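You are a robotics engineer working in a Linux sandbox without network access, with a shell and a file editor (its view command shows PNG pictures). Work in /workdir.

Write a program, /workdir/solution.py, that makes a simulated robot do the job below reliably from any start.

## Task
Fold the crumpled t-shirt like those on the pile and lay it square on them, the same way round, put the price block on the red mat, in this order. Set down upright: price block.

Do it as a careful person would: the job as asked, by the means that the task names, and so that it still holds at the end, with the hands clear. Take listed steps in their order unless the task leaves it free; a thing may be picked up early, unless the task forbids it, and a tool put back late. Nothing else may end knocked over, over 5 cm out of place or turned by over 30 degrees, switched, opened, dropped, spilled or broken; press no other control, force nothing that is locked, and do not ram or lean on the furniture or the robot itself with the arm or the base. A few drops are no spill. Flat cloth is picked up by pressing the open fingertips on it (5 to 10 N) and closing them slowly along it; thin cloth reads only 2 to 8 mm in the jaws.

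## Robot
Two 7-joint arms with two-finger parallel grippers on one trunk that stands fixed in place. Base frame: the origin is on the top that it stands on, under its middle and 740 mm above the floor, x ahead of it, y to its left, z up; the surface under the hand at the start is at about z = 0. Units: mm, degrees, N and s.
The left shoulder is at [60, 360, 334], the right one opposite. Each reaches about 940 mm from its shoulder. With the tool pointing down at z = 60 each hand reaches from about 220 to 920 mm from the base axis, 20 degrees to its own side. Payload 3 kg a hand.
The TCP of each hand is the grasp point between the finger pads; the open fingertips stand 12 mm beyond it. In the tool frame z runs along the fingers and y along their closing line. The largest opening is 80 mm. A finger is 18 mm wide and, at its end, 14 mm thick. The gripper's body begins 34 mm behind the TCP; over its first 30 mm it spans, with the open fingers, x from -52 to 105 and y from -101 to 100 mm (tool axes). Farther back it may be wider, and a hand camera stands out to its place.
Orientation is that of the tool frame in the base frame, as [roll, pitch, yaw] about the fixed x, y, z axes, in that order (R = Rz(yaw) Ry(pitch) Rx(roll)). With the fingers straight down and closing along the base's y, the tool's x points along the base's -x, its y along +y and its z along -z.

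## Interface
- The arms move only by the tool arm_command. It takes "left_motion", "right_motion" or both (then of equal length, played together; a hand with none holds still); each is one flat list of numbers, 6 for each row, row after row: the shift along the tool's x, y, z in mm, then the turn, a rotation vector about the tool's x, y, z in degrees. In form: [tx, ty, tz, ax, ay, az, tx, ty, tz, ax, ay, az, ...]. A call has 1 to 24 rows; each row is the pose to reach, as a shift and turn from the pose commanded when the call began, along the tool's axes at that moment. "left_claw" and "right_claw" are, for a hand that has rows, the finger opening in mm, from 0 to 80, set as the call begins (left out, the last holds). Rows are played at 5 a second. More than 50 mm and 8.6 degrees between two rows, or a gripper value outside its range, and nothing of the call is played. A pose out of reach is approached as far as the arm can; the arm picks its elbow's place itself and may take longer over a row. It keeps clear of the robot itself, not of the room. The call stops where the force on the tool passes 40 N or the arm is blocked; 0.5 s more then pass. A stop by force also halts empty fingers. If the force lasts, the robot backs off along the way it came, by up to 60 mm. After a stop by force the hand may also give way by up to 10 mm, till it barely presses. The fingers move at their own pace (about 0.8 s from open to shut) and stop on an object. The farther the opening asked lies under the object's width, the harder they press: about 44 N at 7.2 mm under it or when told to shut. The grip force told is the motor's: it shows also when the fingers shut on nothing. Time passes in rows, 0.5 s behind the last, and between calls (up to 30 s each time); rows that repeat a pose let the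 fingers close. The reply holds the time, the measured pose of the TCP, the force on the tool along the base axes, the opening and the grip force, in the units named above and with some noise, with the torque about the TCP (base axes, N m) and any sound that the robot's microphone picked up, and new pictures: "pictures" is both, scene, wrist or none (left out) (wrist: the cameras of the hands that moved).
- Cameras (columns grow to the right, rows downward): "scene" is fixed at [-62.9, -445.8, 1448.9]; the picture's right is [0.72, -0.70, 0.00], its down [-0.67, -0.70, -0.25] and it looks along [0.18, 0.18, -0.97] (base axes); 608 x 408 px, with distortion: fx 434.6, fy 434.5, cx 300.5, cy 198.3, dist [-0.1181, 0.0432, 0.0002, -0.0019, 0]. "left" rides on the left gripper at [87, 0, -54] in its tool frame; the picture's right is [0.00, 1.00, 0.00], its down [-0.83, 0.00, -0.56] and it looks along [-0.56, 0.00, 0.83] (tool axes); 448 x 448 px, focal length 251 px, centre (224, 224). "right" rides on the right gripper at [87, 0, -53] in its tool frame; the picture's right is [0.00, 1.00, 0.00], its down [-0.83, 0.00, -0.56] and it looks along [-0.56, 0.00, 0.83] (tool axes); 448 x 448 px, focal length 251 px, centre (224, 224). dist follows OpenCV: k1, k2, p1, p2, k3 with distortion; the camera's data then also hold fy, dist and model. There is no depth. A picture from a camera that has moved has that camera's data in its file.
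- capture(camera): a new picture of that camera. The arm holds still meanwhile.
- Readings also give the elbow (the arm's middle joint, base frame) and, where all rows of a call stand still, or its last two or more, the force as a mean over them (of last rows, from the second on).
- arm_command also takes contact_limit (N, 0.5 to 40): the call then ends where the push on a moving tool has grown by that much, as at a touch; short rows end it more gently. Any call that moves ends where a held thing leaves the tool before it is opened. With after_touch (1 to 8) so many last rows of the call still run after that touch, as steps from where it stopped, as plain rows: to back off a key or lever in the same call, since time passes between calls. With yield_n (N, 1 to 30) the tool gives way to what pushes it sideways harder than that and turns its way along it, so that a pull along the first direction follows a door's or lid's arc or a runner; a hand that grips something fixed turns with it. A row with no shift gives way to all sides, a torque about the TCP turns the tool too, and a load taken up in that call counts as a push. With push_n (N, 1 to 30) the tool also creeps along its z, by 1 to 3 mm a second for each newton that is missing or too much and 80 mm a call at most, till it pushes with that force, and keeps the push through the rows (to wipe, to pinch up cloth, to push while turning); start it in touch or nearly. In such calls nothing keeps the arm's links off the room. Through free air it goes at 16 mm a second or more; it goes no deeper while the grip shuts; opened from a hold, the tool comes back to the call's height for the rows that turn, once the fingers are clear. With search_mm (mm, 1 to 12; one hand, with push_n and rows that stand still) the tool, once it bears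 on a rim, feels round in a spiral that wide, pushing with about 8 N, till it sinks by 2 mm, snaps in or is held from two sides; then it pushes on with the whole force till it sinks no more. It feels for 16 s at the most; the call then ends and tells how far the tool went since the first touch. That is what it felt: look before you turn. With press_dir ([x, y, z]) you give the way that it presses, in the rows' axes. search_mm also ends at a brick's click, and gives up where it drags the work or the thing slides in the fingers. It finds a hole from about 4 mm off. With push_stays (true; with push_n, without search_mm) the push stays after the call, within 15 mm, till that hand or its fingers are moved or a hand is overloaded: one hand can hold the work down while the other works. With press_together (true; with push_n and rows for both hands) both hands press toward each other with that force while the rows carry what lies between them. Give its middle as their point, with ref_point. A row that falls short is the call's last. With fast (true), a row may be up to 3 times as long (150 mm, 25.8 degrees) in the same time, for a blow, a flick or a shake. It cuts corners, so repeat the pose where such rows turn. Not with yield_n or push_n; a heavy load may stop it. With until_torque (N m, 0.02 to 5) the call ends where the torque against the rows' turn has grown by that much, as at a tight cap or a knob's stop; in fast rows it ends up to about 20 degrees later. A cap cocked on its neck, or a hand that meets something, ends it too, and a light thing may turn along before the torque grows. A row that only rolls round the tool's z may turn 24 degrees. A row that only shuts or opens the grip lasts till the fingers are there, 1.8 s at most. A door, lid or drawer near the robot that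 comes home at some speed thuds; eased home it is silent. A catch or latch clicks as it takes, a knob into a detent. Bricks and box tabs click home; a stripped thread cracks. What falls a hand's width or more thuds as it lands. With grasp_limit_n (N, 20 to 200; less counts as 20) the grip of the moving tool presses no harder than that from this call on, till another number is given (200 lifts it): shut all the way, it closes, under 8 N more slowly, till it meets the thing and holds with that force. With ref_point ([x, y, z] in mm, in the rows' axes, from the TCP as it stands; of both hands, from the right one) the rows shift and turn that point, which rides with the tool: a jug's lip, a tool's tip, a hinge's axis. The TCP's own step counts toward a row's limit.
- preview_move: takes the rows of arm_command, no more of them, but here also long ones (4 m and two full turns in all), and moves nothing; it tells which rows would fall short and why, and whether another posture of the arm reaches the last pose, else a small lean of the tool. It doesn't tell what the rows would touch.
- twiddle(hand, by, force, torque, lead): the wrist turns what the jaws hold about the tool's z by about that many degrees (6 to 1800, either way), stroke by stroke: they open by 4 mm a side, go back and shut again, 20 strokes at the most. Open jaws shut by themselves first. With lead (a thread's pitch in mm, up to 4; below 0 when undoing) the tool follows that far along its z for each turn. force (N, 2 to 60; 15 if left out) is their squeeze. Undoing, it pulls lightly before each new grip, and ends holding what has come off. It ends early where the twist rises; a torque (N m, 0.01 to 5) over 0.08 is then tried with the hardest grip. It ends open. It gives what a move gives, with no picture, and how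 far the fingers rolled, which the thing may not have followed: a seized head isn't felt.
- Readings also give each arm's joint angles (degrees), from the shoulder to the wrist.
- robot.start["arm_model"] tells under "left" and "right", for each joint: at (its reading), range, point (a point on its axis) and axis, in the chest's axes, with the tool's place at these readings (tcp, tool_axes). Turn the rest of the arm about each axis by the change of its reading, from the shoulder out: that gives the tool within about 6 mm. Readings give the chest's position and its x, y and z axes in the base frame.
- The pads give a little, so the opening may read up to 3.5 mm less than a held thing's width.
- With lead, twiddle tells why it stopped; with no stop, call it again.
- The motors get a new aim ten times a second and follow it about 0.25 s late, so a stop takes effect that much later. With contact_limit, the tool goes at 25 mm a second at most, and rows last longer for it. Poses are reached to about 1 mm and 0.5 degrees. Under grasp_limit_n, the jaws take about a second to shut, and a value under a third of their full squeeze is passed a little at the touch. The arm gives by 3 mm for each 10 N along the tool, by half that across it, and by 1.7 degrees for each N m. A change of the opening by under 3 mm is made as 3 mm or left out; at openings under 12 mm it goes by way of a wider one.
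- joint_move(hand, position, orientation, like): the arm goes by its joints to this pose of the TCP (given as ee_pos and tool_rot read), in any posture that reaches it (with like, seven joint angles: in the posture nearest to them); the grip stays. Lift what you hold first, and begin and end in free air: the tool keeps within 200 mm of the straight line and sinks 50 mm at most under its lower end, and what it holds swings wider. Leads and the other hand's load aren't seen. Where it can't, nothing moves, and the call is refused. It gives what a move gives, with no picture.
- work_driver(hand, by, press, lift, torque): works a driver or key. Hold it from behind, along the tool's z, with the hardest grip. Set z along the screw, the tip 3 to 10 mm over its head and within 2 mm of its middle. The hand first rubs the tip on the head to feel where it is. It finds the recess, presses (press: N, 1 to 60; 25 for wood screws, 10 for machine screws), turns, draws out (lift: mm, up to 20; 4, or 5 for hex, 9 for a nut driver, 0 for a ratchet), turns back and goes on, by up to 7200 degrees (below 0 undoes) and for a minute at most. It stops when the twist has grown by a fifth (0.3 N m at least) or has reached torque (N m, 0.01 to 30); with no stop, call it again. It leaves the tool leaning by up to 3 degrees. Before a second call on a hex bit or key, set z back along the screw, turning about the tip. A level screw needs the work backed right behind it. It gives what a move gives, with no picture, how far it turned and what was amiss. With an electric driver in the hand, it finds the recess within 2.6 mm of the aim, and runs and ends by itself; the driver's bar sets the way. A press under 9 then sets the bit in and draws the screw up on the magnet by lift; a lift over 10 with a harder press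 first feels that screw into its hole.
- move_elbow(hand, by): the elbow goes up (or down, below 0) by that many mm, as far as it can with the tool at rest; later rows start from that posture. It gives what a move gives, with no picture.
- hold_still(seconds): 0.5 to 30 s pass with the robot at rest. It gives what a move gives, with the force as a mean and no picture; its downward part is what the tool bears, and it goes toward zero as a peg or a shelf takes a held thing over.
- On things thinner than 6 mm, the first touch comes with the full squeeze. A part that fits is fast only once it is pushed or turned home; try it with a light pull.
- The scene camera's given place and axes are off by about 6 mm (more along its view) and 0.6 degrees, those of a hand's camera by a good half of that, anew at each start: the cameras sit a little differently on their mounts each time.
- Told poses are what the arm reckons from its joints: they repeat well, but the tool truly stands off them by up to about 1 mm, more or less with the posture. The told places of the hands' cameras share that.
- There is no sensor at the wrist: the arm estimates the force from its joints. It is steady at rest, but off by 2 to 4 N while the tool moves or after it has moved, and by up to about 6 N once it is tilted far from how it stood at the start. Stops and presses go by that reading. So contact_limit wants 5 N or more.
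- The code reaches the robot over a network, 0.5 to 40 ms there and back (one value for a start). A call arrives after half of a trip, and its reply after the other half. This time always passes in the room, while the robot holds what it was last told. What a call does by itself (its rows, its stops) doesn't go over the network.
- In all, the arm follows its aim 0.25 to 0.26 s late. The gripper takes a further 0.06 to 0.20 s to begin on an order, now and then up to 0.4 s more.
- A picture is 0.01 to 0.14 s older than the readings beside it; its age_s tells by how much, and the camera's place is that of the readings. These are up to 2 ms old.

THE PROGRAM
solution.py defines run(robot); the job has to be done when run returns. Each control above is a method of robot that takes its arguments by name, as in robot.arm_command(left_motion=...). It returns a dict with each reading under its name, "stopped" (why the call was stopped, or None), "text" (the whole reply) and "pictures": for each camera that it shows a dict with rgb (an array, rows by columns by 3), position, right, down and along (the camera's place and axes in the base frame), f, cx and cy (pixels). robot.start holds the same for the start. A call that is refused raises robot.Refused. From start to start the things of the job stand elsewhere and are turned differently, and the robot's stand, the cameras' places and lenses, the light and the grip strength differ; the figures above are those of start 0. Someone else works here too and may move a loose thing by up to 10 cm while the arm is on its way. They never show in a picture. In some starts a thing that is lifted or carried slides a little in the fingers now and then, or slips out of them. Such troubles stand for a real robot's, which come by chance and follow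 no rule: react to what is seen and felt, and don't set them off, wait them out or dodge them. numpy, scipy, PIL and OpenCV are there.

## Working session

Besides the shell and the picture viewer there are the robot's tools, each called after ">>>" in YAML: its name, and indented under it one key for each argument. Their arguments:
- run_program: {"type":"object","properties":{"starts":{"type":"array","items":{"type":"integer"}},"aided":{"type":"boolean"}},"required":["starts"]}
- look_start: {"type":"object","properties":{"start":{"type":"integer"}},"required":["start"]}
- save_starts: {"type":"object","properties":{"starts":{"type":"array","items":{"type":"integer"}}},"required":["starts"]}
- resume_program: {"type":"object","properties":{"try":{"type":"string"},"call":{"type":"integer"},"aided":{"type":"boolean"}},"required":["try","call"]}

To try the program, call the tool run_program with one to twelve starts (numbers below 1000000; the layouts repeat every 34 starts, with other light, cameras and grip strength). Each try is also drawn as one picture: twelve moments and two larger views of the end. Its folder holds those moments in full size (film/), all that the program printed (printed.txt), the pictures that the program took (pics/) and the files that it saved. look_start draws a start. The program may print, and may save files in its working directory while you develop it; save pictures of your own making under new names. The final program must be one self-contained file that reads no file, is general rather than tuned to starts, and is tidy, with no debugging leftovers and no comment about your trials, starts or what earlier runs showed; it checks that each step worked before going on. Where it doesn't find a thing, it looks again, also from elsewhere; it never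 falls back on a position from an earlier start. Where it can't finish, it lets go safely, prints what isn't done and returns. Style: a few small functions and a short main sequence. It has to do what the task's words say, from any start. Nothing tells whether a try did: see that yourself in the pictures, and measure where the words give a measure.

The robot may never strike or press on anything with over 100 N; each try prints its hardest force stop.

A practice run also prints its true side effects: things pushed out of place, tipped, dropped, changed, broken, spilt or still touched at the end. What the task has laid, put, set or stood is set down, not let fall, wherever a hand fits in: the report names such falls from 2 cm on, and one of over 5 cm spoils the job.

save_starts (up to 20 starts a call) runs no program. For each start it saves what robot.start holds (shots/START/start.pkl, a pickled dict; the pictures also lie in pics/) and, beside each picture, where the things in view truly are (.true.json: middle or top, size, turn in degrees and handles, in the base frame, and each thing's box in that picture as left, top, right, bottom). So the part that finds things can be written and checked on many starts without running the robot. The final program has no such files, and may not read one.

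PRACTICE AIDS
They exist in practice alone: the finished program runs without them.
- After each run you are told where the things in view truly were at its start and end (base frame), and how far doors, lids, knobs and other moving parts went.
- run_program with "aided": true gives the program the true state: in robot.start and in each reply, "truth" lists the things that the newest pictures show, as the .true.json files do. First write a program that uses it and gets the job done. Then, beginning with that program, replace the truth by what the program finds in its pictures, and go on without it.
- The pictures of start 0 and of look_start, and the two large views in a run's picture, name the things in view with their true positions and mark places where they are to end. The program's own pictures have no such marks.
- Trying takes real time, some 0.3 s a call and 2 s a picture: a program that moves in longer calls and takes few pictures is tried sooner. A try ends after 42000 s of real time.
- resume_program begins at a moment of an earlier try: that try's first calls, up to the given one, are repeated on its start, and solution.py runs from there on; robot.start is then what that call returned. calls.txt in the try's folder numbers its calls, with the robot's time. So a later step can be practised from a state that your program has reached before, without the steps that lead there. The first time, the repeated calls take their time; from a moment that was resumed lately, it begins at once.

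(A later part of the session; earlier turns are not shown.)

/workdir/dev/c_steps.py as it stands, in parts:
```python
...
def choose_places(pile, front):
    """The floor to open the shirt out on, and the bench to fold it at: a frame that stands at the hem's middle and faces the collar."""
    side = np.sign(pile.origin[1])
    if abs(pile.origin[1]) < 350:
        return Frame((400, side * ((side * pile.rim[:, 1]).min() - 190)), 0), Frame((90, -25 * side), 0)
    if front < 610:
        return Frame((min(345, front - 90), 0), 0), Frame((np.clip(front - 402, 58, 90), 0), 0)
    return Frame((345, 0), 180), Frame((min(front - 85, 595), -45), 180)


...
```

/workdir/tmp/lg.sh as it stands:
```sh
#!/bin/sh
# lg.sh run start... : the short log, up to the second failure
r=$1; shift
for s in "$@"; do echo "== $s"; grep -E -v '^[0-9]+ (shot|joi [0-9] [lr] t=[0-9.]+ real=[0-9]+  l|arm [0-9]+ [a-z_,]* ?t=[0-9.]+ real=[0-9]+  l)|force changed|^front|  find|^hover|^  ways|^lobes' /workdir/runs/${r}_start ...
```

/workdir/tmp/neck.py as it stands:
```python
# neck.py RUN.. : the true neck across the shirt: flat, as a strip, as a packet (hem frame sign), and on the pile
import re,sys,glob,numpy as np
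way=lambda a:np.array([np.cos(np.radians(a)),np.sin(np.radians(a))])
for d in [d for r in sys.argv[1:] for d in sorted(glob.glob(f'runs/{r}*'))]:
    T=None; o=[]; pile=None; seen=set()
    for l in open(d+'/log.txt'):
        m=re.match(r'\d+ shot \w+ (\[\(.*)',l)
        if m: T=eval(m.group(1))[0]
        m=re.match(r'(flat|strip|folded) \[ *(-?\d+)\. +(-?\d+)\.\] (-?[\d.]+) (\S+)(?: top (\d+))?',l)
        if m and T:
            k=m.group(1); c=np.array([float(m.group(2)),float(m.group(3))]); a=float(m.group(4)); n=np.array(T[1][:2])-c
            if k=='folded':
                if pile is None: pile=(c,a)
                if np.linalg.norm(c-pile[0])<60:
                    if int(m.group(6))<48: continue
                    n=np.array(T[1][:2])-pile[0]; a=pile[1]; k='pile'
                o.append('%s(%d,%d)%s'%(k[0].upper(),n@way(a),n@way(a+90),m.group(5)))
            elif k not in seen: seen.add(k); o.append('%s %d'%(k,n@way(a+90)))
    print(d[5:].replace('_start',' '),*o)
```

>>> run_program:
  starts: [105,68,38,104,109,119,133,107,89,111,125,58]
  aided: true

```text
start 105: the program ran to its end; ended at 247 s after 143 calls; force stops 0; side effects: none; picture: runs/052_start105/film.png
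truly, at the start (base frame, mm): yellow t-shirt middle [166.0, -113.0, 28.0], its own corners (two of the hem, then the upper outer ends) [[109.0, -80.0, 2.0], [114.0, -171.0, 2.0], [137.0, -206.0, 1.0], [145.0, -22.0, 1.0]], the middle of its top edge [256.0, -159.0, 2.0], 20% lying open; price block middle [132.0, -719.0, 17.0], turned -151.0 degrees; red mat top [25.0, -575.0, 3.0], turned -90.0 degrees; folded yellow t-shirt middle [318.0, -515.0, 31.0], turned -109.0 degrees
truly, at the end (base frame, mm): yellow t-shirt middle [365.0, 79.0, 7.0], its own corners (two of the hem, then the upper outer ends) [[588.0, 111.0, 17.0], [583.0, 43.0, 16.0], [266.0, 105.0, 27.0], [282.0, 78.0, 7.0]], the middle of its top edge [168.0, 71.0, 2.0], 52% lying open; price block middle [132.0, -719.0, 17.0], turned -151.0 degrees; red mat top [25.0, -575.0, 3.0], turned -90.0 degrees
Stopped, because the step "fold half" does not come out right. Not done: fold the shirt; lay it square on the pile; put the price block on the red mat.

start 68: the program ran to its end; ended at 295 s after 169 calls; force stops 0; side effects: none; picture: runs/052_start68/film.png
truly, at the start (base frame, mm): yellow t-shirt middle [201.0, -65.0, 28.0], its own corners (two of the hem, then the upper outer ends) [[136.0, -63.0, 2.0], [184.0, -141.0, 2.0], [220.0, -160.0, 1.0], [139.0, 4.0, 1.0]], the middle of its top edge [303.0, -62.0, 2.0], 20% lying open; price block middle [71.0, -716.0, 17.0], turned -60.0 degrees; red mat top [25.0, -575.0, 3.0], turned -90.0 degrees
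truly, at the end (base frame, mm): yellow t-shirt middle [357.0, 69.0, 8.0], its own corners (two of the hem, then the upper outer ends) [[576.0, 95.0, 26.0], [578.0, 1.0, 20.0], [269.0, 67.0, 28.0], [268.0, 123.0, 21.0]], the middle of its top edge [159.0, 73.0, 2.0], 55% lying open; price block middle [71.0, -716.0, 17.0], turned -60.0 degrees; red mat top [25.0, -575.0, 3.0], turned -90.0 degrees
Stopped, because the step "fold half" does not come out right. Not done: fold the shirt; lay it square on the pile; put the price block on the red mat.

start 38: the program ran to its end; ended at 250 s after 143 calls; force stops 0; side effects: none; picture: runs/052_start38/film.png
truly, at the start (base frame, mm): yellow t-shirt middle [188.0, -71.0, 28.0], its own corners (two of the hem, then the upper outer ends) [[123.0, -59.0, 2.0], [161.0, -143.0, 2.0], [194.0, -167.0, 1.0], [136.0, 7.0, 1.0]], the middle of its top edge [289.0, -81.0, 2.0], 20% lying open; price block middle [10.0, -755.0, 17.0], turned 105.0 degrees; red mat top [25.0, -575.0, 3.0], turned -90.0 degrees; folded yellow t-shirt middle [250.0, -614.0, 31.0], turned -68.0 degrees; folded yellow t-shirt middle [258.0, -606.0, 10.0], turned -71.0 degrees
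truly, at the end (base frame, mm): yellow t-shirt middle [365.0, 73.0, 8.0], its own corners (two of the hem, then the upper outer ends) [[584.0, 99.0, 11.0], [582.0, 41.0, 18.0], [265.0, 100.0, 22.0], [292.0, 81.0, 13.0]], the middle of its top edge [168.0, 68.0, 2.0], 53% lying open; price block middle [10.0, -755.0, 17.0], turned 105.0 degrees; red mat top [25.0, -575.0, 3.0], turned -90.0 degrees
Stopped, because the step "fold half" does not come out right. Not done: fold the shirt; lay it square on the pile; put the price block on the red mat.

start 104: the program ran to its end; ended at 380 s after 195 calls; force stops 0; side effects: none; picture: runs/052_start104/film.png
truly, at the start (base frame, mm): yellow t-shirt middle [143.0, 95.0, 28.0], its own corners (two of the hem, then the upper outer ends) [[208.0, 103.0, 2.0], [148.0, 172.0, 2.0], [109.0, 186.0, 1.0], [215.0, 36.0, 1.0]], the middle of its top edge [43.0, 75.0, 2.0], 21% lying open; price block middle [382.0, 768.0, 17.0], turned 27.0 degrees; red mat top [375.0, 575.0, 3.0], turned 90.0 degrees
truly, at the end (base frame, mm): yellow t-shirt middle [58.0, 560.0, 53.0], its own corners (two of the hem, then the upper outer ends) [[-60.0, 549.0, 58.0], [-44.0, 621.0, 51.0], [65.0, 546.0, 47.0], [71.0, 527.0, 60.0]], the middle of its top edge [-38.0, 567.0, 48.0], 29% lying open; price block middle [376.0, 574.0, 20.0], turned 90.0 degrees; red mat top [375.0, 575.0, 3.0], turned 90.0 degrees
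Done.

start 109: the program ran to its end; ended at 385 s after 203 calls; force stops 0; side effects: none; picture: runs/052_start109/film.png
truly, at the start (base frame, mm): yellow t-shirt middle [161.0, 88.0, 28.0], its own corners (two of the hem, then the upper outer ends) [[226.0, 78.0, 2.0], [187.0, 161.0, 2.0], [154.0, 184.0, 1.0], [215.0, 12.0, 1.0]], the middle of its top edge [60.0, 97.0, 2.0], 20% lying open; price block middle [374.0, 684.0, 17.0], turned -89.0 degrees; red mat top [375.0, 575.0, 3.0], turned 90.0 degrees; folded yellow t-shirt middle [145.0, 568.0, 31.0], turned 72.0 degrees; folded yellow t-shirt middle [136.0, 566.0, 10.0], turned 70.0 degrees
truly, at the end (base frame, mm): yellow t-shirt middle [161.0, 570.0, 53.0], its own corners (two of the hem, then the upper outer ends) [[71.0, 567.0, 49.0], [87.0, 628.0, 51.0], [215.0, 633.0, 53.0], [114.0, 507.0, 58.0]], the middle of its top edge [60.0, 629.0, 43.0], 28% lying open; price block middle [376.0, 575.0, 20.0], turned -90.0 degrees; red mat top [375.0, 575.0, 3.0], turned 90.0 degrees
Done.

start 119: the program ran to its end; ended at 352 s after 191 calls; force stops 0; side effects: none; picture: runs/052_start119/film.png
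truly, at the start (base frame, mm): yellow t-shirt middle [267.0, 122.0, 28.0], its own corners (two of the hem, then the upper outer ends) [[332.0, 115.0, 2.0], [288.0, 196.0, 2.0], [253.0, 217.0, 1.0], [324.0, 48.0, 1.0]], the middle of its top edge [165.0, 124.0, 2.0], 20% lying open; price block middle [326.0, 787.0, 17.0], turned 147.0 degrees; red mat top [375.0, 575.0, 3.0], turned 90.0 degrees; folded yellow t-shirt middle [177.0, 593.0, 31.0], turned 58.0 degrees; folded yellow t-shirt middle [168.0, 590.0, 10.0], turned 55.0 degrees
truly, at the end (base frame, mm): yellow t-shirt middle [169.0, 587.0, 53.0], its own corners (two of the hem, then the upper outer ends) [[73.0, 608.0, 51.0], [120.0, 675.0, 50.0], [170.0, 653.0, 57.0], [135.0, 514.0, 50.0]], the middle of its top edge [72.0, 637.0, 43.0], 29% lying open; price block middle [375.0, 575.0, 20.0], turned 90.0 degrees; red mat top [375.0, 575.0, 3.0], turned 90.0 degrees
Done.

start 133: the program ran to its end; ended at 397 s after 208 calls; force stops 0; side effects: none; picture: runs/052_start133/film.png
truly, at the start (base frame, mm): yellow t-shirt middle [182.0, 112.0, 28.0], its own corners (two of the hem, then the upper outer ends) [[242.0, 85.0, 2.0], [225.0, 176.0, 2.0], [199.0, 207.0, 1.0], [215.0, 24.0, 1.0]], the middle of its top edge [86.0, 145.0, 2.0], 20% lying open; price block middle [352.0, 732.0, 17.0], turned -16.0 degrees; red mat top [375.0, 575.0, 3.0], turned 90.0 degrees; folded yellow t-shirt middle [68.0, 590.0, 31.0], turned 103.0 degrees
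truly, at the end (base frame, mm): yellow t-shirt middle [83.0, 586.0, 53.0], its own corners (two of the hem, then the upper outer ends) [[9.0, 538.0, 49.0], [-10.0, 623.0, 50.0], [58.0, 652.0, 57.0], [93.0, 476.0, 26.0]], the middle of its top edge [-23.0, 548.0, 57.0], 30% lying open; price block middle [376.0, 574.0, 20.0], turned -90.0 degrees; red mat top [375.0, 575.0, 3.0], turned 90.0 degrees
Done.

start 107: the program ran to its end; ended at 311 s after 168 calls; force stops 0; side effects: none; picture: runs/052_start107/film.png
truly, at the start (base frame, mm): yellow t-shirt middle [196.0, 23.0, 28.0], its own corners (two of the hem, then the upper outer ends) [[261.0, 25.0, 2.0], [208.0, 99.0, 2.0], [171.0, 116.0, 1.0], [262.0, -42.0, 1.0]], the middle of its top edge [94.0, 13.0, 2.0], 20% lying open; price block middle [390.0, 743.0, 17.0], turned -70.0 degrees; red mat top [375.0, 575.0, 3.0], turned 90.0 degrees; folded yellow t-shirt middle [158.0, 601.0, 31.0], turned 113.0 degrees; folded yellow t-shirt middle [150.0, 594.0, 10.0], turned 110.0 degrees
truly, at the end (base frame, mm): yellow t-shirt middle [165.0, 612.0, 55.0], its own corners (two of the hem, then the upper outer ends) [[87.0, 527.0, 56.0], [57.0, 607.0, 54.0], [157.0, 652.0, 52.0], [194.0, 604.0, 56.0]], the middle of its top edge [82.0, 583.0, 50.0], 27% lying open; price block middle [376.0, 574.0, 20.0], turned -90.0 degrees; red mat top [375.0, 575.0, 3.0], turned 90.0 degrees
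Done.

start 89: the program ran to its end; ended at 353 s after 193 calls; force stops 0; side effects: none; picture: runs/052_start89/film.png
truly, at the start (base frame, mm): yellow t-shirt middle [286.0, -9.0, 28.0], its own corners (two of the hem, then the upper outer ends) [[351.0, -22.0, 2.0], [314.0, 63.0, 2.0], [282.0, 87.0, 1.0], [337.0, -87.0, 1.0]], the middle of its top edge [185.0, 2.0, 2.0], 20% lying open; price block middle [392.0, 667.0, 17.0], turned -30.0 degrees; red mat top [425.0, 525.0, 3.0], turned 90.0 degrees; folded yellow t-shirt middle [185.0, 596.0, 31.0], turned 96.0 degrees; folded yellow t-shirt middle [173.0, 588.0, 10.0], turned 93.0 degrees
truly, at the end (base frame, mm): yellow t-shirt middle [197.0, 604.0, 55.0], its own corners (two of the hem, then the upper outer ends) [[89.0, 541.0, 52.0], [86.0, 627.0, 56.0], [199.0, 580.0, 47.0], [232.0, 514.0, 54.0]], the middle of its top edge [107.0, 594.0, 54.0], 27% lying open; price block middle [420.0, 534.0, 20.0], turned -90.0 degrees; red mat top [425.0, 525.0, 3.0], turned 90.0 degrees
Done.

start 111: the program ran to its end; ended at 368 s after 188 calls; force stops 0; side effects: none; picture: runs/052_start111/film.png
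truly, at the start (base frame, mm): yellow t-shirt middle [288.0, -385.0, 28.0], its own corners (two of the hem, then the upper outer ends) [[343.0, -421.0, 2.0], [342.0, -329.0, 2.0], [321.0, -294.0, 1.0], [306.0, -477.0, 1.0]], the middle of its top edge [199.0, -336.0, 2.0], 21% lying open; price block middle [453.0, 296.0, 17.0], turned 5.0 degrees; red mat top [425.0, 125.0, 3.0], turned 90.0 degrees
truly, at the end (base frame, mm): yellow t-shirt middle [241.0, 106.0, 55.0], its own corners (two of the hem, then the upper outer ends) [[127.0, 82.0, 50.0], [172.0, 155.0, 51.0], [285.0, 126.0, 51.0], [218.0, 6.0, 44.0]], the middle of its top edge [146.0, 167.0, 43.0], 27% lying open; price block middle [424.0, 124.0, 20.0], turned -90.0 degrees; red mat top [425.0, 125.0, 3.0], turned 90.0 degrees
Done.

start 125: the program ran to its end; ended at 251 s after 129 calls; force stops 0; side effects: none; picture: runs/052_start125/film.png
truly, at the start (base frame, mm): yellow t-shirt middle [302.0, -274.0, 28.0], its own corners (two of the hem, then the upper outer ends) [[367.0, -275.0, 2.0], [317.0, -199.0, 2.0], [280.0, -180.0, 1.0], [366.0, -342.0, 1.0]], the middle of its top edge [200.0, -281.0, 2.0], 21% lying open; price block middle [456.0, 343.0, 17.0], turned 89.0 degrees; red mat top [425.0, 225.0, 3.0], turned 90.0 degrees; folded yellow t-shirt middle [219.0, 135.0, 31.0], turned 70.0 degrees; folded yellow t-shirt middle [209.0, 132.0, 10.0], turned 67.0 degrees
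truly, at the end (base frame, mm): yellow t-shirt middle [311.0, -32.0, 11.0], its own corners (two of the hem, then the upper outer ends) [[83.0, -178.0, 13.0], [102.0, 121.0, 43.0], [423.0, 115.0, 1.0], [404.0, -203.0, 1.0]], the middle of its top edge [506.0, -26.0, 2.0], 89% lying open; price block middle [456.0, 343.0, 17.0], turned 89.0 degrees; red mat top [425.0, 225.0, 3.0], turned 90.0 degrees
Stopped, because the step "fold side" does not come out right. Not done: fold the shirt; lay it square on the pile; put the price block on the red mat.

start 58: the program ran to its end; ended at 362 s after 201 calls; force stops 0; side effects: none; picture: runs/052_start58/film.png
truly, at the start (base frame, mm): yellow t-shirt middle [170.0, 127.0, 28.0], its own corners (two of the hem, then the upper outer ends) [[235.0, 119.0, 2.0], [195.0, 201.0, 2.0], [160.0, 223.0, 1.0], [226.0, 52.0, 1.0]], the middle of its top edge [69.0, 133.0, 2.0], 21% lying open; price block middle [386.0, 724.0, 17.0], turned 60.0 degrees; red mat top [375.0, 575.0, 3.0], turned 90.0 degrees; folded yellow t-shirt middle [148.0, 555.0, 31.0], turned 88.0 degrees; folded yellow t-shirt middle [138.0, 554.0, 10.0], turned 86.0 degrees
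truly, at the end (base frame, mm): yellow t-shirt middle [149.0, 566.0, 52.0], its own corners (two of the hem, then the upper outer ends) [[62.0, 525.0, 51.0], [64.0, 610.0, 49.0], [127.0, 650.0, 48.0], [154.0, 476.0, 55.0]], the middle of its top edge [40.0, 557.0, 39.0], 29% lying open; price block middle [376.0, 576.0, 20.0], turned 60.0 degrees; red mat top [375.0, 575.0, 3.0], turned 90.0 degrees
Done.
```

```bash
cd /workdir; W=230 sh tmp/lg.sh 052 105 125 | grep -v '^true\|^site\|^folded\|^cuffs' | head -40; python3 tmp/neck.py 052 | cut -c1-200; python3 tmp/tips.py 052; for d in runs/052*; do echo "${d#runs/052_start}: $(grep -E '^(strip|FAILED|NOT DONE|square|draw|landing)' $d/log.txt | sed -E 's/strip \[[^]]*\] //' | tr -s ' ' | tr '\n' ';' | cut -c1-300)"; done; python3 tmp/fin.py 052
```

```text
== 105
hem [448. 23.] 183.0 322 0.969
flat [586. -47.] 179.5 324 0.985 432.0
 grip 42 -137 -85 12
 grip 320 -191 -85 38
aside [587. 73.] 179.5 [ 60. 370.]
 grip 42 106 44 12
 grip 326 191 44 38
strip [595. 75.] 180.0 190 0.976 438.0 427 38 71 w 188 low
strip [595. 75.] 180.0 190 0.976 438.0 411 38 -87 w 188 low
 ['left SHORT row 3 (row 3: meets the other arm; short by 11.0 mm and 3.0 degrees)']
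FAILED fold_half an arm did not get there: out of reach
NOT DONE fold_half
== 125
hem [ 303. -218.] 3.0 318 0.962
flat [ 86. -19.] -2.0 320 0.985 436.0
 grip 42 -132 -85 12
 grip 326 -175 -85 38
69 preview left row 1 (row 1: meets the robot's body; short by 5.0 mm and 0.0 degrees; 
71 preview left row 1 (row 1: meets the robot's body; short by 3.0 mm and 0.0 degrees; 
73 preview left row 1 (row 1: meets the robot's body; short by 3.0 mm and 0.0 degrees; 
75 preview left row 1 (row 1: meets the robot's body; short by 3.0 mm and 0.0 degrees; 
FAILED fold_side the arms cannot reach there
NOT DONE fold_side
052 104 flat -1 strip 7 F(87,4)204x193 F(86,1)208x193 F(92,1)213x189 F(91,4)218x188 P(97,27)224x205
052 105 flat 1 strip 4
052 107 flat -12 strip 7 F(72,2)206x188 F(72,3)208x194 P(75,-12)214x200
052 109 flat 6 strip 17 F(50,-15)198x184 F(101,-18)224x190 F(104,-15)234x186 F(104,-27)228x190 F(104,-28)231x194 P(99,-34)231x196
052 111 flat -2 strip 13 F(71,-25)206x193 F(71,-22)206x192 P(105,-38)224x201
052 119 flat -4 strip -1 F(48,-2)196x192 F(102,-3)219x203 F(103,-2)230x198 F(104,0)225x198 P(112,18)238x205
052 125 flat 7
052 133 flat -12 strip -10 F(68,0)214x190 F(101,-13)226x197 F(102,-9)225x196 F(103,-3)228x197 F(107,-7)232x196 P(99,20)229x213
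052 38 flat -9 strip 8
052 58 flat -6 strip 16 F(35,0)191x182 F(39,2)199x185 F(100,2)235x190 F(99,-4)232x194 F(100,-5)232x192 P(109,0)236x202
052 68 flat 1 strip -8
052 89 flat 0 strip -8 F(74,1)214x196 F(69,2)220x202 P(73,-8)222x208
052 104 100-38 144-38 f[305,161 299,-170] s[329,-24 297,-19] [-22,-16 -28,-30] [-7,-23 -17,-40]
052 105 106-38 147-38 f[308,177 307,-195] s[329,-29 313,-2]
052 107 98-38 147-38 f[326,176 287,-210] s[332,-28 296,-9] [-12,45 -30,-13] [-19,48 -35,-10]
052 109 87-38 157-38 f[305,173 319,-161] s[329,-31 331,-38] [-36,71 15,-60] [-47,83 12,-66]
052 111 91-38 172-38 f[337,221 308,-163] s[309,-59 303,-43] [-44,36 -16,-88] [-38,54 -23,-82]
052 119 91-38 141-38 f[311,197 307,-181] s[333,-16 309,-56] [34,47 -4,-70] [38,47 -6,-88]
052 125 90-38 90-38 90-38 90-38 f[332,145 324,-172]
052 133 75-38 131-38 f[319,159 294,-147] s[324,-14 304,-65] [8,51 -2,-95] [-1,63 2,-116]
052 38 110-38 150-38 f[312,160 301,-198] s[329,-25 302,-6]
052 58 100-38 144-38 f[309,185 331,-180] s[328,-21 338,-24] [26,68 3,-68] [24,94 -7,-78]
052 68 98-38 141-38 105-38 f[315,185 317,-174] s[319,-1 320,-57]
052 89 92-38 148-38 f[298,193 309,-177] s[319,-28 310,-71] [-16,-29 -32,-92] [-16,-14 -42,-84]
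104: -0.5 183 0.975 433.0 432 50 70 w 174 low;-0.5 183 0.975 433.0 421 38 -74 w 174 low;draw -152 [-72. -34.] 54;landing [ 0 -2] [-2. -2.];draw 137 [-73. 62.] 65;square [-100. -86.] [113. 107.];
105: 180.0 190 0.976 438.0 427 38 71 w 188 low;180.0 190 0.976 438.0 411 38 -87 w 188 low;FAILED fold_half an arm did not get there: out of reach;NOT DONE fold_half;180.0 190 0.977 438.0 425 38 71 w 186 low;180.0 190 0.977 438.0 411 38 -85 w 186 low;FAILED fold_half an arm did not get there: out of reach
107: -1.0 193 0.964 424.0 423 44 75 w 175 low;-1.0 193 0.964 424.0 419 38 -70 w 175 low;landing [-2 -2] [3. 0.];draw -83 [ -1. -53.] 62;square [-102. -99.] [92. 82.];
109: -1.0 190 0.966 432.0 431 54 77 w 172 ;-1.0 190 0.966 432.0 419 40 -67 w 172 ;draw -152 [-80. -39.] 54;landing [0 0] [-2. -2.];draw 142 [-83. 59.] 58;square [-111. -103.] [100. 86.];
111: -1.0 187 0.961 440.0 436 45 68 w 162 ;-1.0 187 0.961 440.0 419 38 -76 w 162 ;landing [0 0] [ 3. -0.];draw -92 [ -9. -52.] 62;square [ -97. -103.] [110. 89.];
119: 0.0 194 0.971 432.0 424 45 75 w 178 ;0.0 194 0.971 432.0 421 42 -73 w 178 ;draw -152 [-77. -37.] 54;landing [0 0] [-2. -3.];draw 147 [-80. 47.] 56;square [-104. -91.] [109. 102.];
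125: FAILED fold_side the arms cannot reach there;NOT DONE fold_side;FAILED fold_side the arms cannot reach there;NOT DONE fold_side;FAILED fold_side the arms cannot reach there;NOT DONE fold_side;FAILED fold_side the arms cannot reach there;NOT DONE fold_side;
133: 1.5 189 0.963 435.0 425 41 66 w 171 ;1.5 189 0.963 435.0 423 43 -78 w 171 ;draw -152 [-80. -39.] 54;landing [0 0] [-3. -1.];draw 116 [-34. 54.] 66;square [-109. -93.] [100. 108.];
38: 179.0 191 0.977 438.0 427 38 79 w 186 ;179.0 191 0.977 438.0 416 38 -77 w 186 ;FAILED fold_half an arm did not get there: out of reach;NOT DONE fold_half;178.5 192 0.976 437.0 427 38 80 w 184 ;178.5 192 0.976 437.0 419 38 -75 w 184 ;FAILED fold_half an arm did not get there: out of reach;NOT DONE fo
58: -0.5 181 0.969 424.0 423 50 78 w 168 ;-0.5 181 0.969 424.0 418 44 -66 w 168 ;draw -152 [-68. -32.] 54;landing [ 4 -12] [-2. -2.];draw 137 [-77. 64.] 65;square [-102. -103.] [112. 90.];
68: FAILED fold_side it is not in the jaws;NOT DONE fold_side;180.5 197 0.963 438.0 423 38 74 w 194 low;180.5 197 0.963 438.0 418 38 -90 w 194 low;FAILED fold_half the arms cannot reach there;NOT DONE fold_half;180.5 198 0.959 438.0 423 38 75 w 194 low;180.5 198 0.959 438.0 418 38 -89 w 194 low;FAILED f
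89: 3.5 194 0.983 447.0 432 38 76 w 191 low;3.5 194 0.983 447.0 420 38 -85 w 191 low;landing [0 0] [3. 1.];draw -68 [ 16. -57.] 65;square [-106. -114.] [98. 89.];FAILED move_block the block is not in the jaws;
```

View /workdir/tmp/v.jpg

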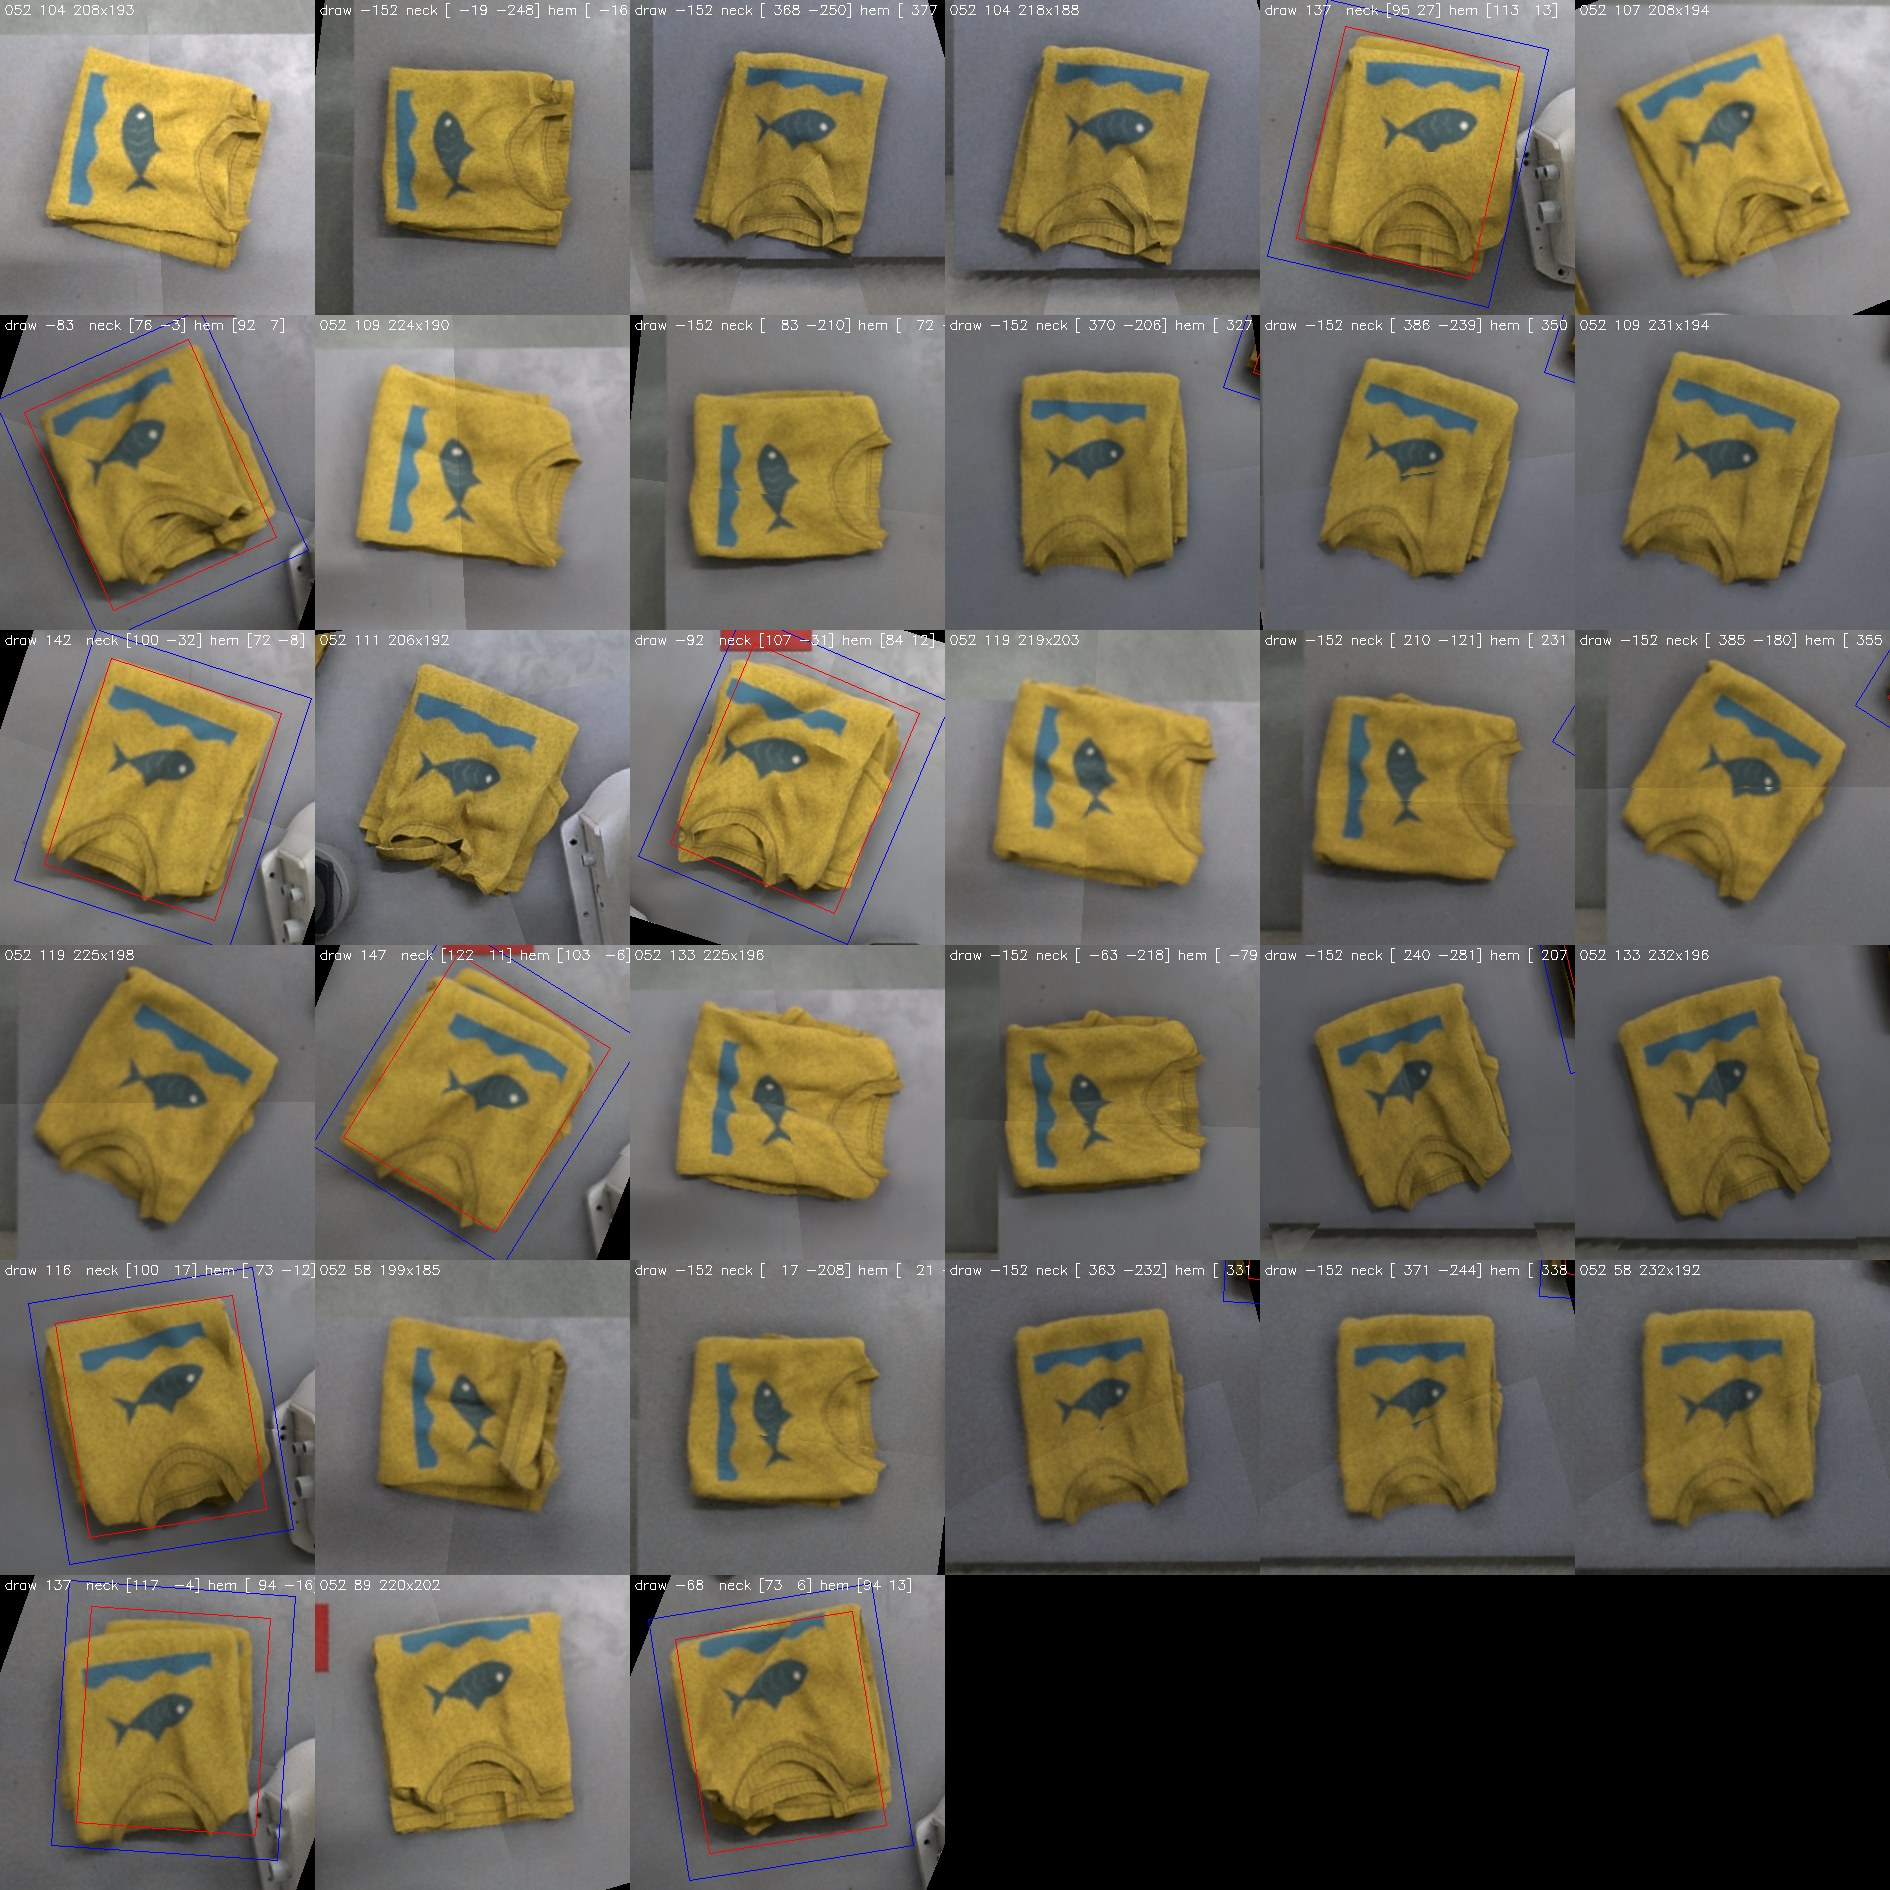

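```bash
cd /workdir; for s in 105 38 68; do grep -m1 -A12 '^strip' runs/052_start$s/log.txt | sed -E 's/ real=[0-9]+//' | cut -c1-250 | tail -11; done; echo; grep -B6 -A3 -m1 'preview' runs/052_start125/log.txt | cut -c1-250; grep -B8 -m1 'FAILED fold_side' runs/052_start68/log.txt | cut -c1-200;  grep -B7 -m1 'FAILED move_block' runs/052_start89/log.txt | cut -c1-200; grep trueblock runs/052_start89/log.txt runs/051_start107/log.txt
```

```text
  ways [(('r', (90, -90)), 75, 22), (('r', (-90, -90)), 145, 64), (('r', (90, 90)), 176, 88)] 
101 joi 0 r t=183.5  l(387 224 400) F-3 o79.6 j-35,1,141,-6 r(214 -20 121) F-2 o79.9 j-3,-26,164,55
102 joi 0 l t=185.2  l(199 183 121) F0 o79.6 j-13,8,169,-12 r(214 -19 121) F-1 o79.9 j-2,-26,164,55
104 arm 12  t=188.4  l(198 166 77) F-2 o49.6 j-6,9,173,-21 r(180 4 67) F0 o50.0 j16,40,161,46
     ['left hand out of reach, approached as far as the arm can: row 3 (row 3: the arm would meet the other arm; short by 11.0 mm and 3.0 degrees)']
FAILED fold_half an arm did not get there: out of reach
105 arm 1  t=189.4  l(198 166 77) F-1 o79.6 j-6,9,173,-21 r(181 4 67) F0 o79.9 j16,40,161,46
106 arm 4  t=190.9  l(199 185 177) F-1 o79.6 j-25,7,168,-8 r(214 -18 168) F0 o79.9 j-21,55,163,62
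107 joi 0 l t=192.5  l(388 225 401) F-2 o79.6 j-34,1,141,-6 r(214 -17 168) F-1 o79.9 j-21,55,163,62
108 joi 0 r t=194.8  l(388 224 400) F-2 o79.6 j-34,1,141,-6 r(387 -76 400) F-1 o79.9 j-19,3,127,-4
109 shot left [([[588, 111, 17], [583, 43, 16], [266, 105, 27], [282, 78, 7]], [168.0, 71.0, 2.0], 0.52, 34.0)]
  ways [(('r', (90, -90)), 74, 22), (('r', (-90, -90)), 142, 63), (('r', (90, 90)), 176, 89)] 
101 joi 0 r t=187.3  l(386 219 399) F0 o80.0 j-34,3,141,-5 r(213 -29 121) F0 o80.0 j-4,-13,165,50
102 joi 0 l t=189.1  l(194 175 121) F1 o80.0 j-12,8,168,-14 r(213 -29 121) F0 o80.0 j-4,-13,165,49
104 arm 12  t=192.3  l(193 157 77) F2 o50.0 j-6,8,173,-21 r(178 -3 66) F0 o50.0 j14,35,164,38
     ['left hand out of reach, approached as far as the arm can: row 3 (row 3: the arm would meet the other arm; short by 11.0 mm and 3.0 degrees)']
FAILED fold_half an arm did not get there: out of reach
105 arm 1  t=193.2  l(193 157 77) F2 o80.0 j-6,8,173,-21 r(178 -4 67) F0 o80.0 j14,35,164,38
106 arm 4  t=194.8  l(195 177 177) F-1 o80.0 j-25,7,168,-10 r(213 -27 167) F-1 o80.0 j-23,56,163,61
107 joi 0 l t=196.6  l(386 219 400) F-1 o80.0 j-34,2,141,-6 r(213 -27 167) F-1 o80.0 j-23,56,163,61
108 joi 0 r t=198.8  l(386 218 400) F-1 o80.0 j-34,2,141,-6 r(386 -81 400) F0 o80.0 j-19,3,128,-4
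109 shot left [([[584, 99, 11], [582, 41, 18], [265, 100, 22], [292, 81, 13]], [168.0, 68.0, 2.0], 0.53, 43.0)]
  ways [(('r', (90, -90)), 75, 22), (('r', (-90, -90)), 142, 65), (('r', (90, 90)), 170, 85)] 
119 joi 0 r t=218.9  l(385 226 400) F-2 o79.9 j-35,1,141,-6 r(213 -34 121) F1 o79.5 j-6,-31,166,42
120 joi 0 l t=220.8  l(184 172 121) F1 o79.9 j-12,7,168,-14 r(213 -34 121) F0 o79.5 j-6,-31,166,42
121 preview left hand would fall short: row 1 (row 1: the arm would meet the other arm; short by 81.0 mm and 11.0 degrees; another posture of the arm reaches the last pose)
122 joi 0 l t=222.2  l(184 171 121) F-1 o79.9 j-17,0,173,2 r(213 -34 121) F0 o79.5 j-6,-31,166,42
123 joi 0 r t=225.8  l(184 171 121) F-1 o79.9 j-17,0,173,2 r(213 -33 121) F-1 o79.5 j-5,0,165,-22
124 preview left hand would fall short: row 9 (row 9: the arm would meet the other arm; short by 25.0 mm and 13.0 degrees; another posture of the arm reaches the last pose) | right hand would fall short: row 5, 6, 
FAILED fold_half the arms cannot reach there
125 arm 1  t=226.6  l(184 171 121) F-1 o79.9 j-17,0,173,2 r(213 -33 121) F-1 o79.5 j-5,0,165,-22
126 arm 3  t=227.7  l(184 173 221) F-3 o79.9 j-37,-4,168,5 r(212 -34 221) F0 o79.5 j-25,2,164,-13
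127 joi 0 l t=229.4  l(385 226 400) F-2 o79.9 j-35,1,141,-6 r(212 -34 221) F0 o79.5 j-25,2,164,-13

flat [ 86. -19.] -2.0 320 0.985 436.0
  grip 42 -132 -85 12
  grip 326 -175 -85 38
  ways [(('l', (90, 90)), 45, 6), (('l', (-90, 90)), 47, 7), (('l', (-90, -90)), 48, 8)] 
67 joi 0 r t=135.8 real=1076  l(290 124 400) F1 o79.9 j-37,3,142,-3 r(406 -224 121) F1 o79.9 j-2,-1,158,5
68 joi 0 l t=138.1 real=1078  l(195 -92 120) F1 o79.9 j9,4,143,2 r(406 -224 121) F1 o79.9 j-2,-1,158,5
69 preview left hand would fall short: row 1 (row 1: the arm would meet the robot's body; short by 5.0 mm and 0.0 degrees; another posture of the arm reaches the last pose)
70 joi 0 l t=143.1 real=1082  l(195 -92 121) F0 o79.9 j9,2,143,6 r(406 -224 121) F1 o79.9 j-2,-1,158,5
71 preview left hand would fall short: row 1 (row 1: the arm would meet the robot's body; short by 3.0 mm and 0.0 degrees; another posture of the arm reaches the last pose)
72 joi 0 r t=148.1 real=1086  l(195 -92 121) F0 o79.9 j9,2,143,6 r(406 -224 121) F-1 o79.9 j-1,4,157,6
  ways [(('r', (90, 90)), 33, 4), (('r', (-90, 90)), 33, 4), (('r', (-90, -90)), 33, 4)] 
84 joi 0 r t=156.9 real=1215  l(385 226 400) F-1 o79.9 j-35,1,141,-6 r(330 -640 480) F0 o79.9 j-37,0,134,-11
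85 joi 0 l t=159.2 real=1217  l(272 -149 121) F0 o79.9 j19,-1,128,-8 r(330 -640 480) F-1 o79.9 j-37,0,135,-11
86 joi 0 r t=161.1 real=1219  l(273 -148 121) F0 o79.9 j19,-1,128,-8 r(534 -407 289) F0 o79.9 j-8,6,134,-7
87 joi 0 r t=162.6 real=1220  l(273 -148 121) F0 o79.9 j19,-1,128,-8 r(548 -243 200) F0 o79.9 j5,0,133,-3
88 joi 0 r t=163.8 real=1221  l(273 -149 121) F0 o79.9 j19,-1,128,-8 r(541 -86 121) F0 o79.9 j21,2,123,1
90 arm 12  t=166.8 real=1243  l(255 -165 15) F3 o36.3 j35,2,122,-6 r(542 -87 15) F1 o35.6 j34,2,123,-1
91 arm 4  t=168.2 real=1263  l(257 -148 15) F6 o2.3 j33,0,126,-5 r(541 -68 14) F1 o0.0 j35,2,121,-1
FAILED fold_side it is not in the jaws
159 joi 0 l t=298.5 real=2010  l(422 646 194) F0 o80.0 j6,-20,133,-27 r(331 -640 480) F2 o79.9 j-37,0,135,-11
161 arm 3  t=299.6 real=2012  l(422 646 95) F0 o80.0 j19,-19,133,-27 r(331 -640 480) F1 o79.9 j-37,0,135,-11
162 shot left [([[89, 541, 52], [86, 627, 56], [199, 580, 47], [232, 514, 54]], [107.0, 594.0, 54.0], 0.27, 88.0)]
hover [-2. -7.]
trueblock (478.0, 624.0, 58.0)
163 arm 5 contact_limit t=303.4 real=2015  l(388 665 25) F0 o80.0 j28,-21,135,-30 r(331 -640 480) F1 o79.9 j-37,0,135,-11
164 arm 1 grasp_limit_n t=306.5 real=2017  l(388 665 24) F0 o0.0 j28,-21,135,-30 r(331 -640 480) F1 o79.9 j-37,0,135,-11
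FAILED move_block the block is not in the jaws
runs/052_start89/log.txt:trueblock (392.0, 667.0, 60.0)
runs/052_start89/log.txt:trueblock (478.0, 624.0, 58.0)
runs/052_start89/log.txt:trueblock (476.0, 621.0, 59.0)
runs/052_start89/log.txt:trueblock (421.0, 535.0, 0.0)
runs/052_start89/log.txt:trueblock (420.0, 534.0, 0.0)
runs/051_start107/log.txt:trueblock (390.0, 743.0, 20.0)
runs/051_start107/log.txt:trueblock (382.0, 837.0, 16.0)
runs/051_start107/log.txt:trueblock (375.0, 574.0, -1.0)
runs/051_start107/log.txt:trueblock (375.0, 574.0, -1.0)
```

```bash
cd /workdir; cp dev/c_steps.py tmp/c_keep.py; for y in -120 -100 -85; do sed -i -E "s/Frame\(\(min\(front - 85, 595\), -[0-9]+\), 180\)/Frame((min(front - 85, 595), $y), 180)/" dev/c_steps.py; echo "y $y"; python3 tmp/k9.py fsh 6 2>&1 | sed -E 's/strip [^|]*\| //g; s/ grip [^|]*\| //g'| cut -c1-300; done; cp tmp/c_keep.py dev/c_steps.py; sed -i 's/    if front < 610:/    if front < 910:/; s/np.clip(front - 402, 58, 90)/np.clip(front - 402, 58, 105)/' dev/c_steps.py; python3 tmp/k9.py ofsht 6 0 4 2>&1 | sed -E 's/strip [^|]*\| //g; s/ grip [^|]*\| //g'| cut -c1-330;  cp tmp/c_keep.py dev/c_steps.py; grep -h -A8 -m1 '^strip' runs/051_start10[58]/log.txt | grep -v strip | cut -c1-140;  grep -h -A9 -m1 '^strip' runs/052_start119/log.txt | grep -v strip | cut -c1-140
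```

```text
y -120
6 flat e/w 55 14 | lean 36 j2 -57 gap 160
6 side1 e/w 22 0 | lean 0 j2 0 gap 359
6 side2 e/w 34 3 | lean 3 j2 0 gap 47
6 half e/w 62 25 | lean 22 j2 -6 gap 217
y -100
6 flat e/w 50 12 | lean 31 j2 -56 gap 159
6 side1 e/w 24 2 | lean 0 j2 -1 gap 377
6 side2 e/w 33 3 | lean 3 j2 -3 gap 66
6 half e/w 63 23 | lean 22 j2 -7 gap 234
y -85
6 flat e/w 47 11 | lean 28 j2 -56 gap 159
6 side1 e/w 25 1 | lean 1 j2 -4 gap 391
6 side2 e/w 32 3 | lean 3 j2 -5 gap 81
6 half e/w 67 22 | lean 22 j2 -7 gap 247
6 open cuffs [0. 0.] [0. 0.] | e/w 53 11 | lean 20 j2 -54 gap 178
6 flat e/w 83 28 row 49/53 [('r:j4', 19), ('l:j4', 18), ('arms.h2', 7)] [[134, 148, 52, -90, -6, 21], [134, -148, 52, 90, -11, -19]] | lean 19 j2 -27 gap 162
6 side1 e/w 34 2 | lean 9 j2 5 gap 102
6 side2 e/w 34 4 | lean 9 j2 -1 gap 335
6 half e/w 70 16 | lean 30 j2 -13 gap 156
6 tow stage False [540, -269] 5 4 ((-147.5), 0) | stage True [540, -269] 5 4 ((-147.5), 0) | e/w 13 3 | lean 1 j2 -5 gap 120 | e/w 7 0 | lean 0 j2 -1 gap 149 | landing [ 14 -14] [ 2. -3.] | draw -148 [-79. -46.] 56 | e/w 33 7 | lean 27 j2 -19 gap 6
0 open cuffs [0. 0.] [0. 0.] | e/w 53 11 | lean 20 j2 -54 gap 188
0 flat e/w 83 28 row 49/53 [('r:j4', 19), ('l:j4', 18), ('arms.h2', 7)] [[134, 148, 52, -90, -6, 21], [134, -148, 52, 90, -11, -19]] | lean 19 j2 -27 gap 170
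0 side1 e/w 34 2 | lean 9 j2 5 gap 106
0 side2 e/w 34 4 | lean 9 j2 -1 gap 342
0 half e/w 70 16 | lean 30 j2 -13 gap 123
0 tow stage False [526, -223] 3 15 ((-132.5), 0) | stage True [526, -223] 3 15 ((-132.5), 0) | e/w 10 2 | lean 0 j2 -4 gap 144 | e/w 8 0 | lean 0 j2 0 gap 164 | landing [0 0] [ 2. -2.] | draw -132 [-63. -61.] 61 | e/w 27 5 | lean 20 j2 -19 gap 6
4 open cuffs [0. 0.] [0. 0.] | e/w 53 11 | lean 20 j2 -54 gap 271
4 flat e/w 83 28 row 49/53 [('r:j4', 19), ('l:j4', 18), ('arms.h2', 7)] [[134, 148, 52, -90, -6, 21], [134, -148, 52, 90, -11, -19]] | lean 19 j2 -27 gap 253
4 side1 e/w 34 2 | lean 9 j2 5 gap 202
4 side2 e/w 34 4 | lean 9 j2 -1 gap 436
4 half e/w 70 16 | lean 30 j2 -13 gap 245
4 tow stage False [481, -344] 22 0 ((-152.5), 0) | stage True [481, -344] 22 0 ((-152.5), 0) | e/w 12 0 | lean 0 j2 27 gap 264 | e/w 10 3 | lean 0 j2 -5 gap 240 | landing [0 0] [ 1. -3.] | draw -153 [-79. -37.] 54 | e/w 20 5 | lean 10 j2 -13 gap 6
  ways [(('r', (90, -90)), 61, 24), (('r', (90, 90)), 149, 73), (('r', (-90, -90)), 151, 76)] 
90 joi 0 r t=163.1 real=1423  l(394 150 400) F-1 o79.9 j-26,0,134,-6 r(189 -104 121) F0 o79.6 j-13,2,170,-2
91 joi 0 l t=164.9 real=1425  l(196 100 121) F0 o79.9 j-12,0,170,9 r(189 -104 121) F0 o79.6 j-13,2,170,-2
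93 arm 12  t=167.9 real=1455  l(194 78 16) F2 o50.0 j19,-20,165,-41 r(183 -78 16) F3 o49.6 j18,-17,163,-54
94 arm 5  t=170.2 real=1516  l(219 78 16) F6 o6.5 j19,-19,163,-42 r(208 -78 16) F5 o4.4 j18,-14,162,-54
95 arm 18  t=174.5 real=1638  l(551 80 30) F2 o6.1 j38,28,120,-35 r(553 -83 32) F2 o4.4 j36,22,120,-27
96 arm 8  t=176.8 real=1708  l(583 80 67) F-1 o24.1 j31,4,123,-62 r(585 -82 66) F-1 o20.4 j30,-3,124,-53
--
  ways [(('r', (90, -90)), 64, 24), (('r', (90, 90)), 148, 71), (('r', (-90, -90)), 152, 78)] 
86 joi 0 r t=156.9 real=1467  l(394 150 400) F-1 o79.7 j-26,1,134,-5 r(182 -115 121) F0 o79.7 j-12,11,168,-12
87 joi 0 l t=158.7 real=1469  l(196 90 121) F1 o79.7 j-11,-2,169,17 r(182 -115 121) F0 o79.7 j-12,11,168,-12
89 arm 12  t=161.7 real=1507  l(185 61 16) F2 o49.7 j19,-4,167,0 r(180 -89 16) F3 o49.7 j16,-7,162,-63
90 arm 5  t=163.7 real=1560  l(212 62 17) F7 o4.6 j19,-4,166,-4 r(206 -88 16) F4 o4.6 j17,-5,161,-59
91 arm 18  t=167.9 real=1688  l(544 76 32) F0 o4.3 j36,24,122,-29 r(548 -82 32) F1 o4.3 j35,23,122,-27
92 arm 8  t=170.2 real=1759  l(576 76 66) F-1 o20.4 j30,-3,124,-56 r(580 -80 67) F-1 o20.4 j30,-7,125,-50
  ways [(('l', (90, -90)), 68, 16), (('l', (90, 90)), 94, 22), (('l', (-90, -90)), 160, 63)] 
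98 joi 0 r t=190.8 real=1424  l(272 35 400) F1 o80.0 j-26,2,134,-3 r(470 -210 121) F0 o80.0 j5,1,147,4
99 joi 0 l t=192.8 real=1426  l(470 -9 121) F1 o80.0 j20,3,125,3 r(470 -210 121) F0 o80.0 j5,1,147,4
101 arm 12  t=195.8 real=1447  l(470 -36 16) F3 o50.0 j36,3,119,2 r(470 -183 16) F3 o50.0 j25,3,143,4
102 arm 5  t=197.8 real=1485  l(445 -35 17) F3 o4.2 j34,4,124,2 r(446 -184 17) F4 o6.0 j23,3,147,4
103 arm 23  t=202.9 real=1585  l(266 -34 33) F2 o4.0 j23,15,151,12 r(262 -187 34) F5 o5.5 j8,8,168,-20
104 arm 8  t=205.8 real=1646  l(227 -33 67) F0 o20.0 j23,49,148,18 r(227 -188 66) F-2 o22.5 j2,22,165,13
105 arm 5  t=207.3 real=1666  l(227 -10 147) F0 o80.0 j-3,72,151,45 r(227 -210 146) F-1 o80.0 j-15,22,164,10
```

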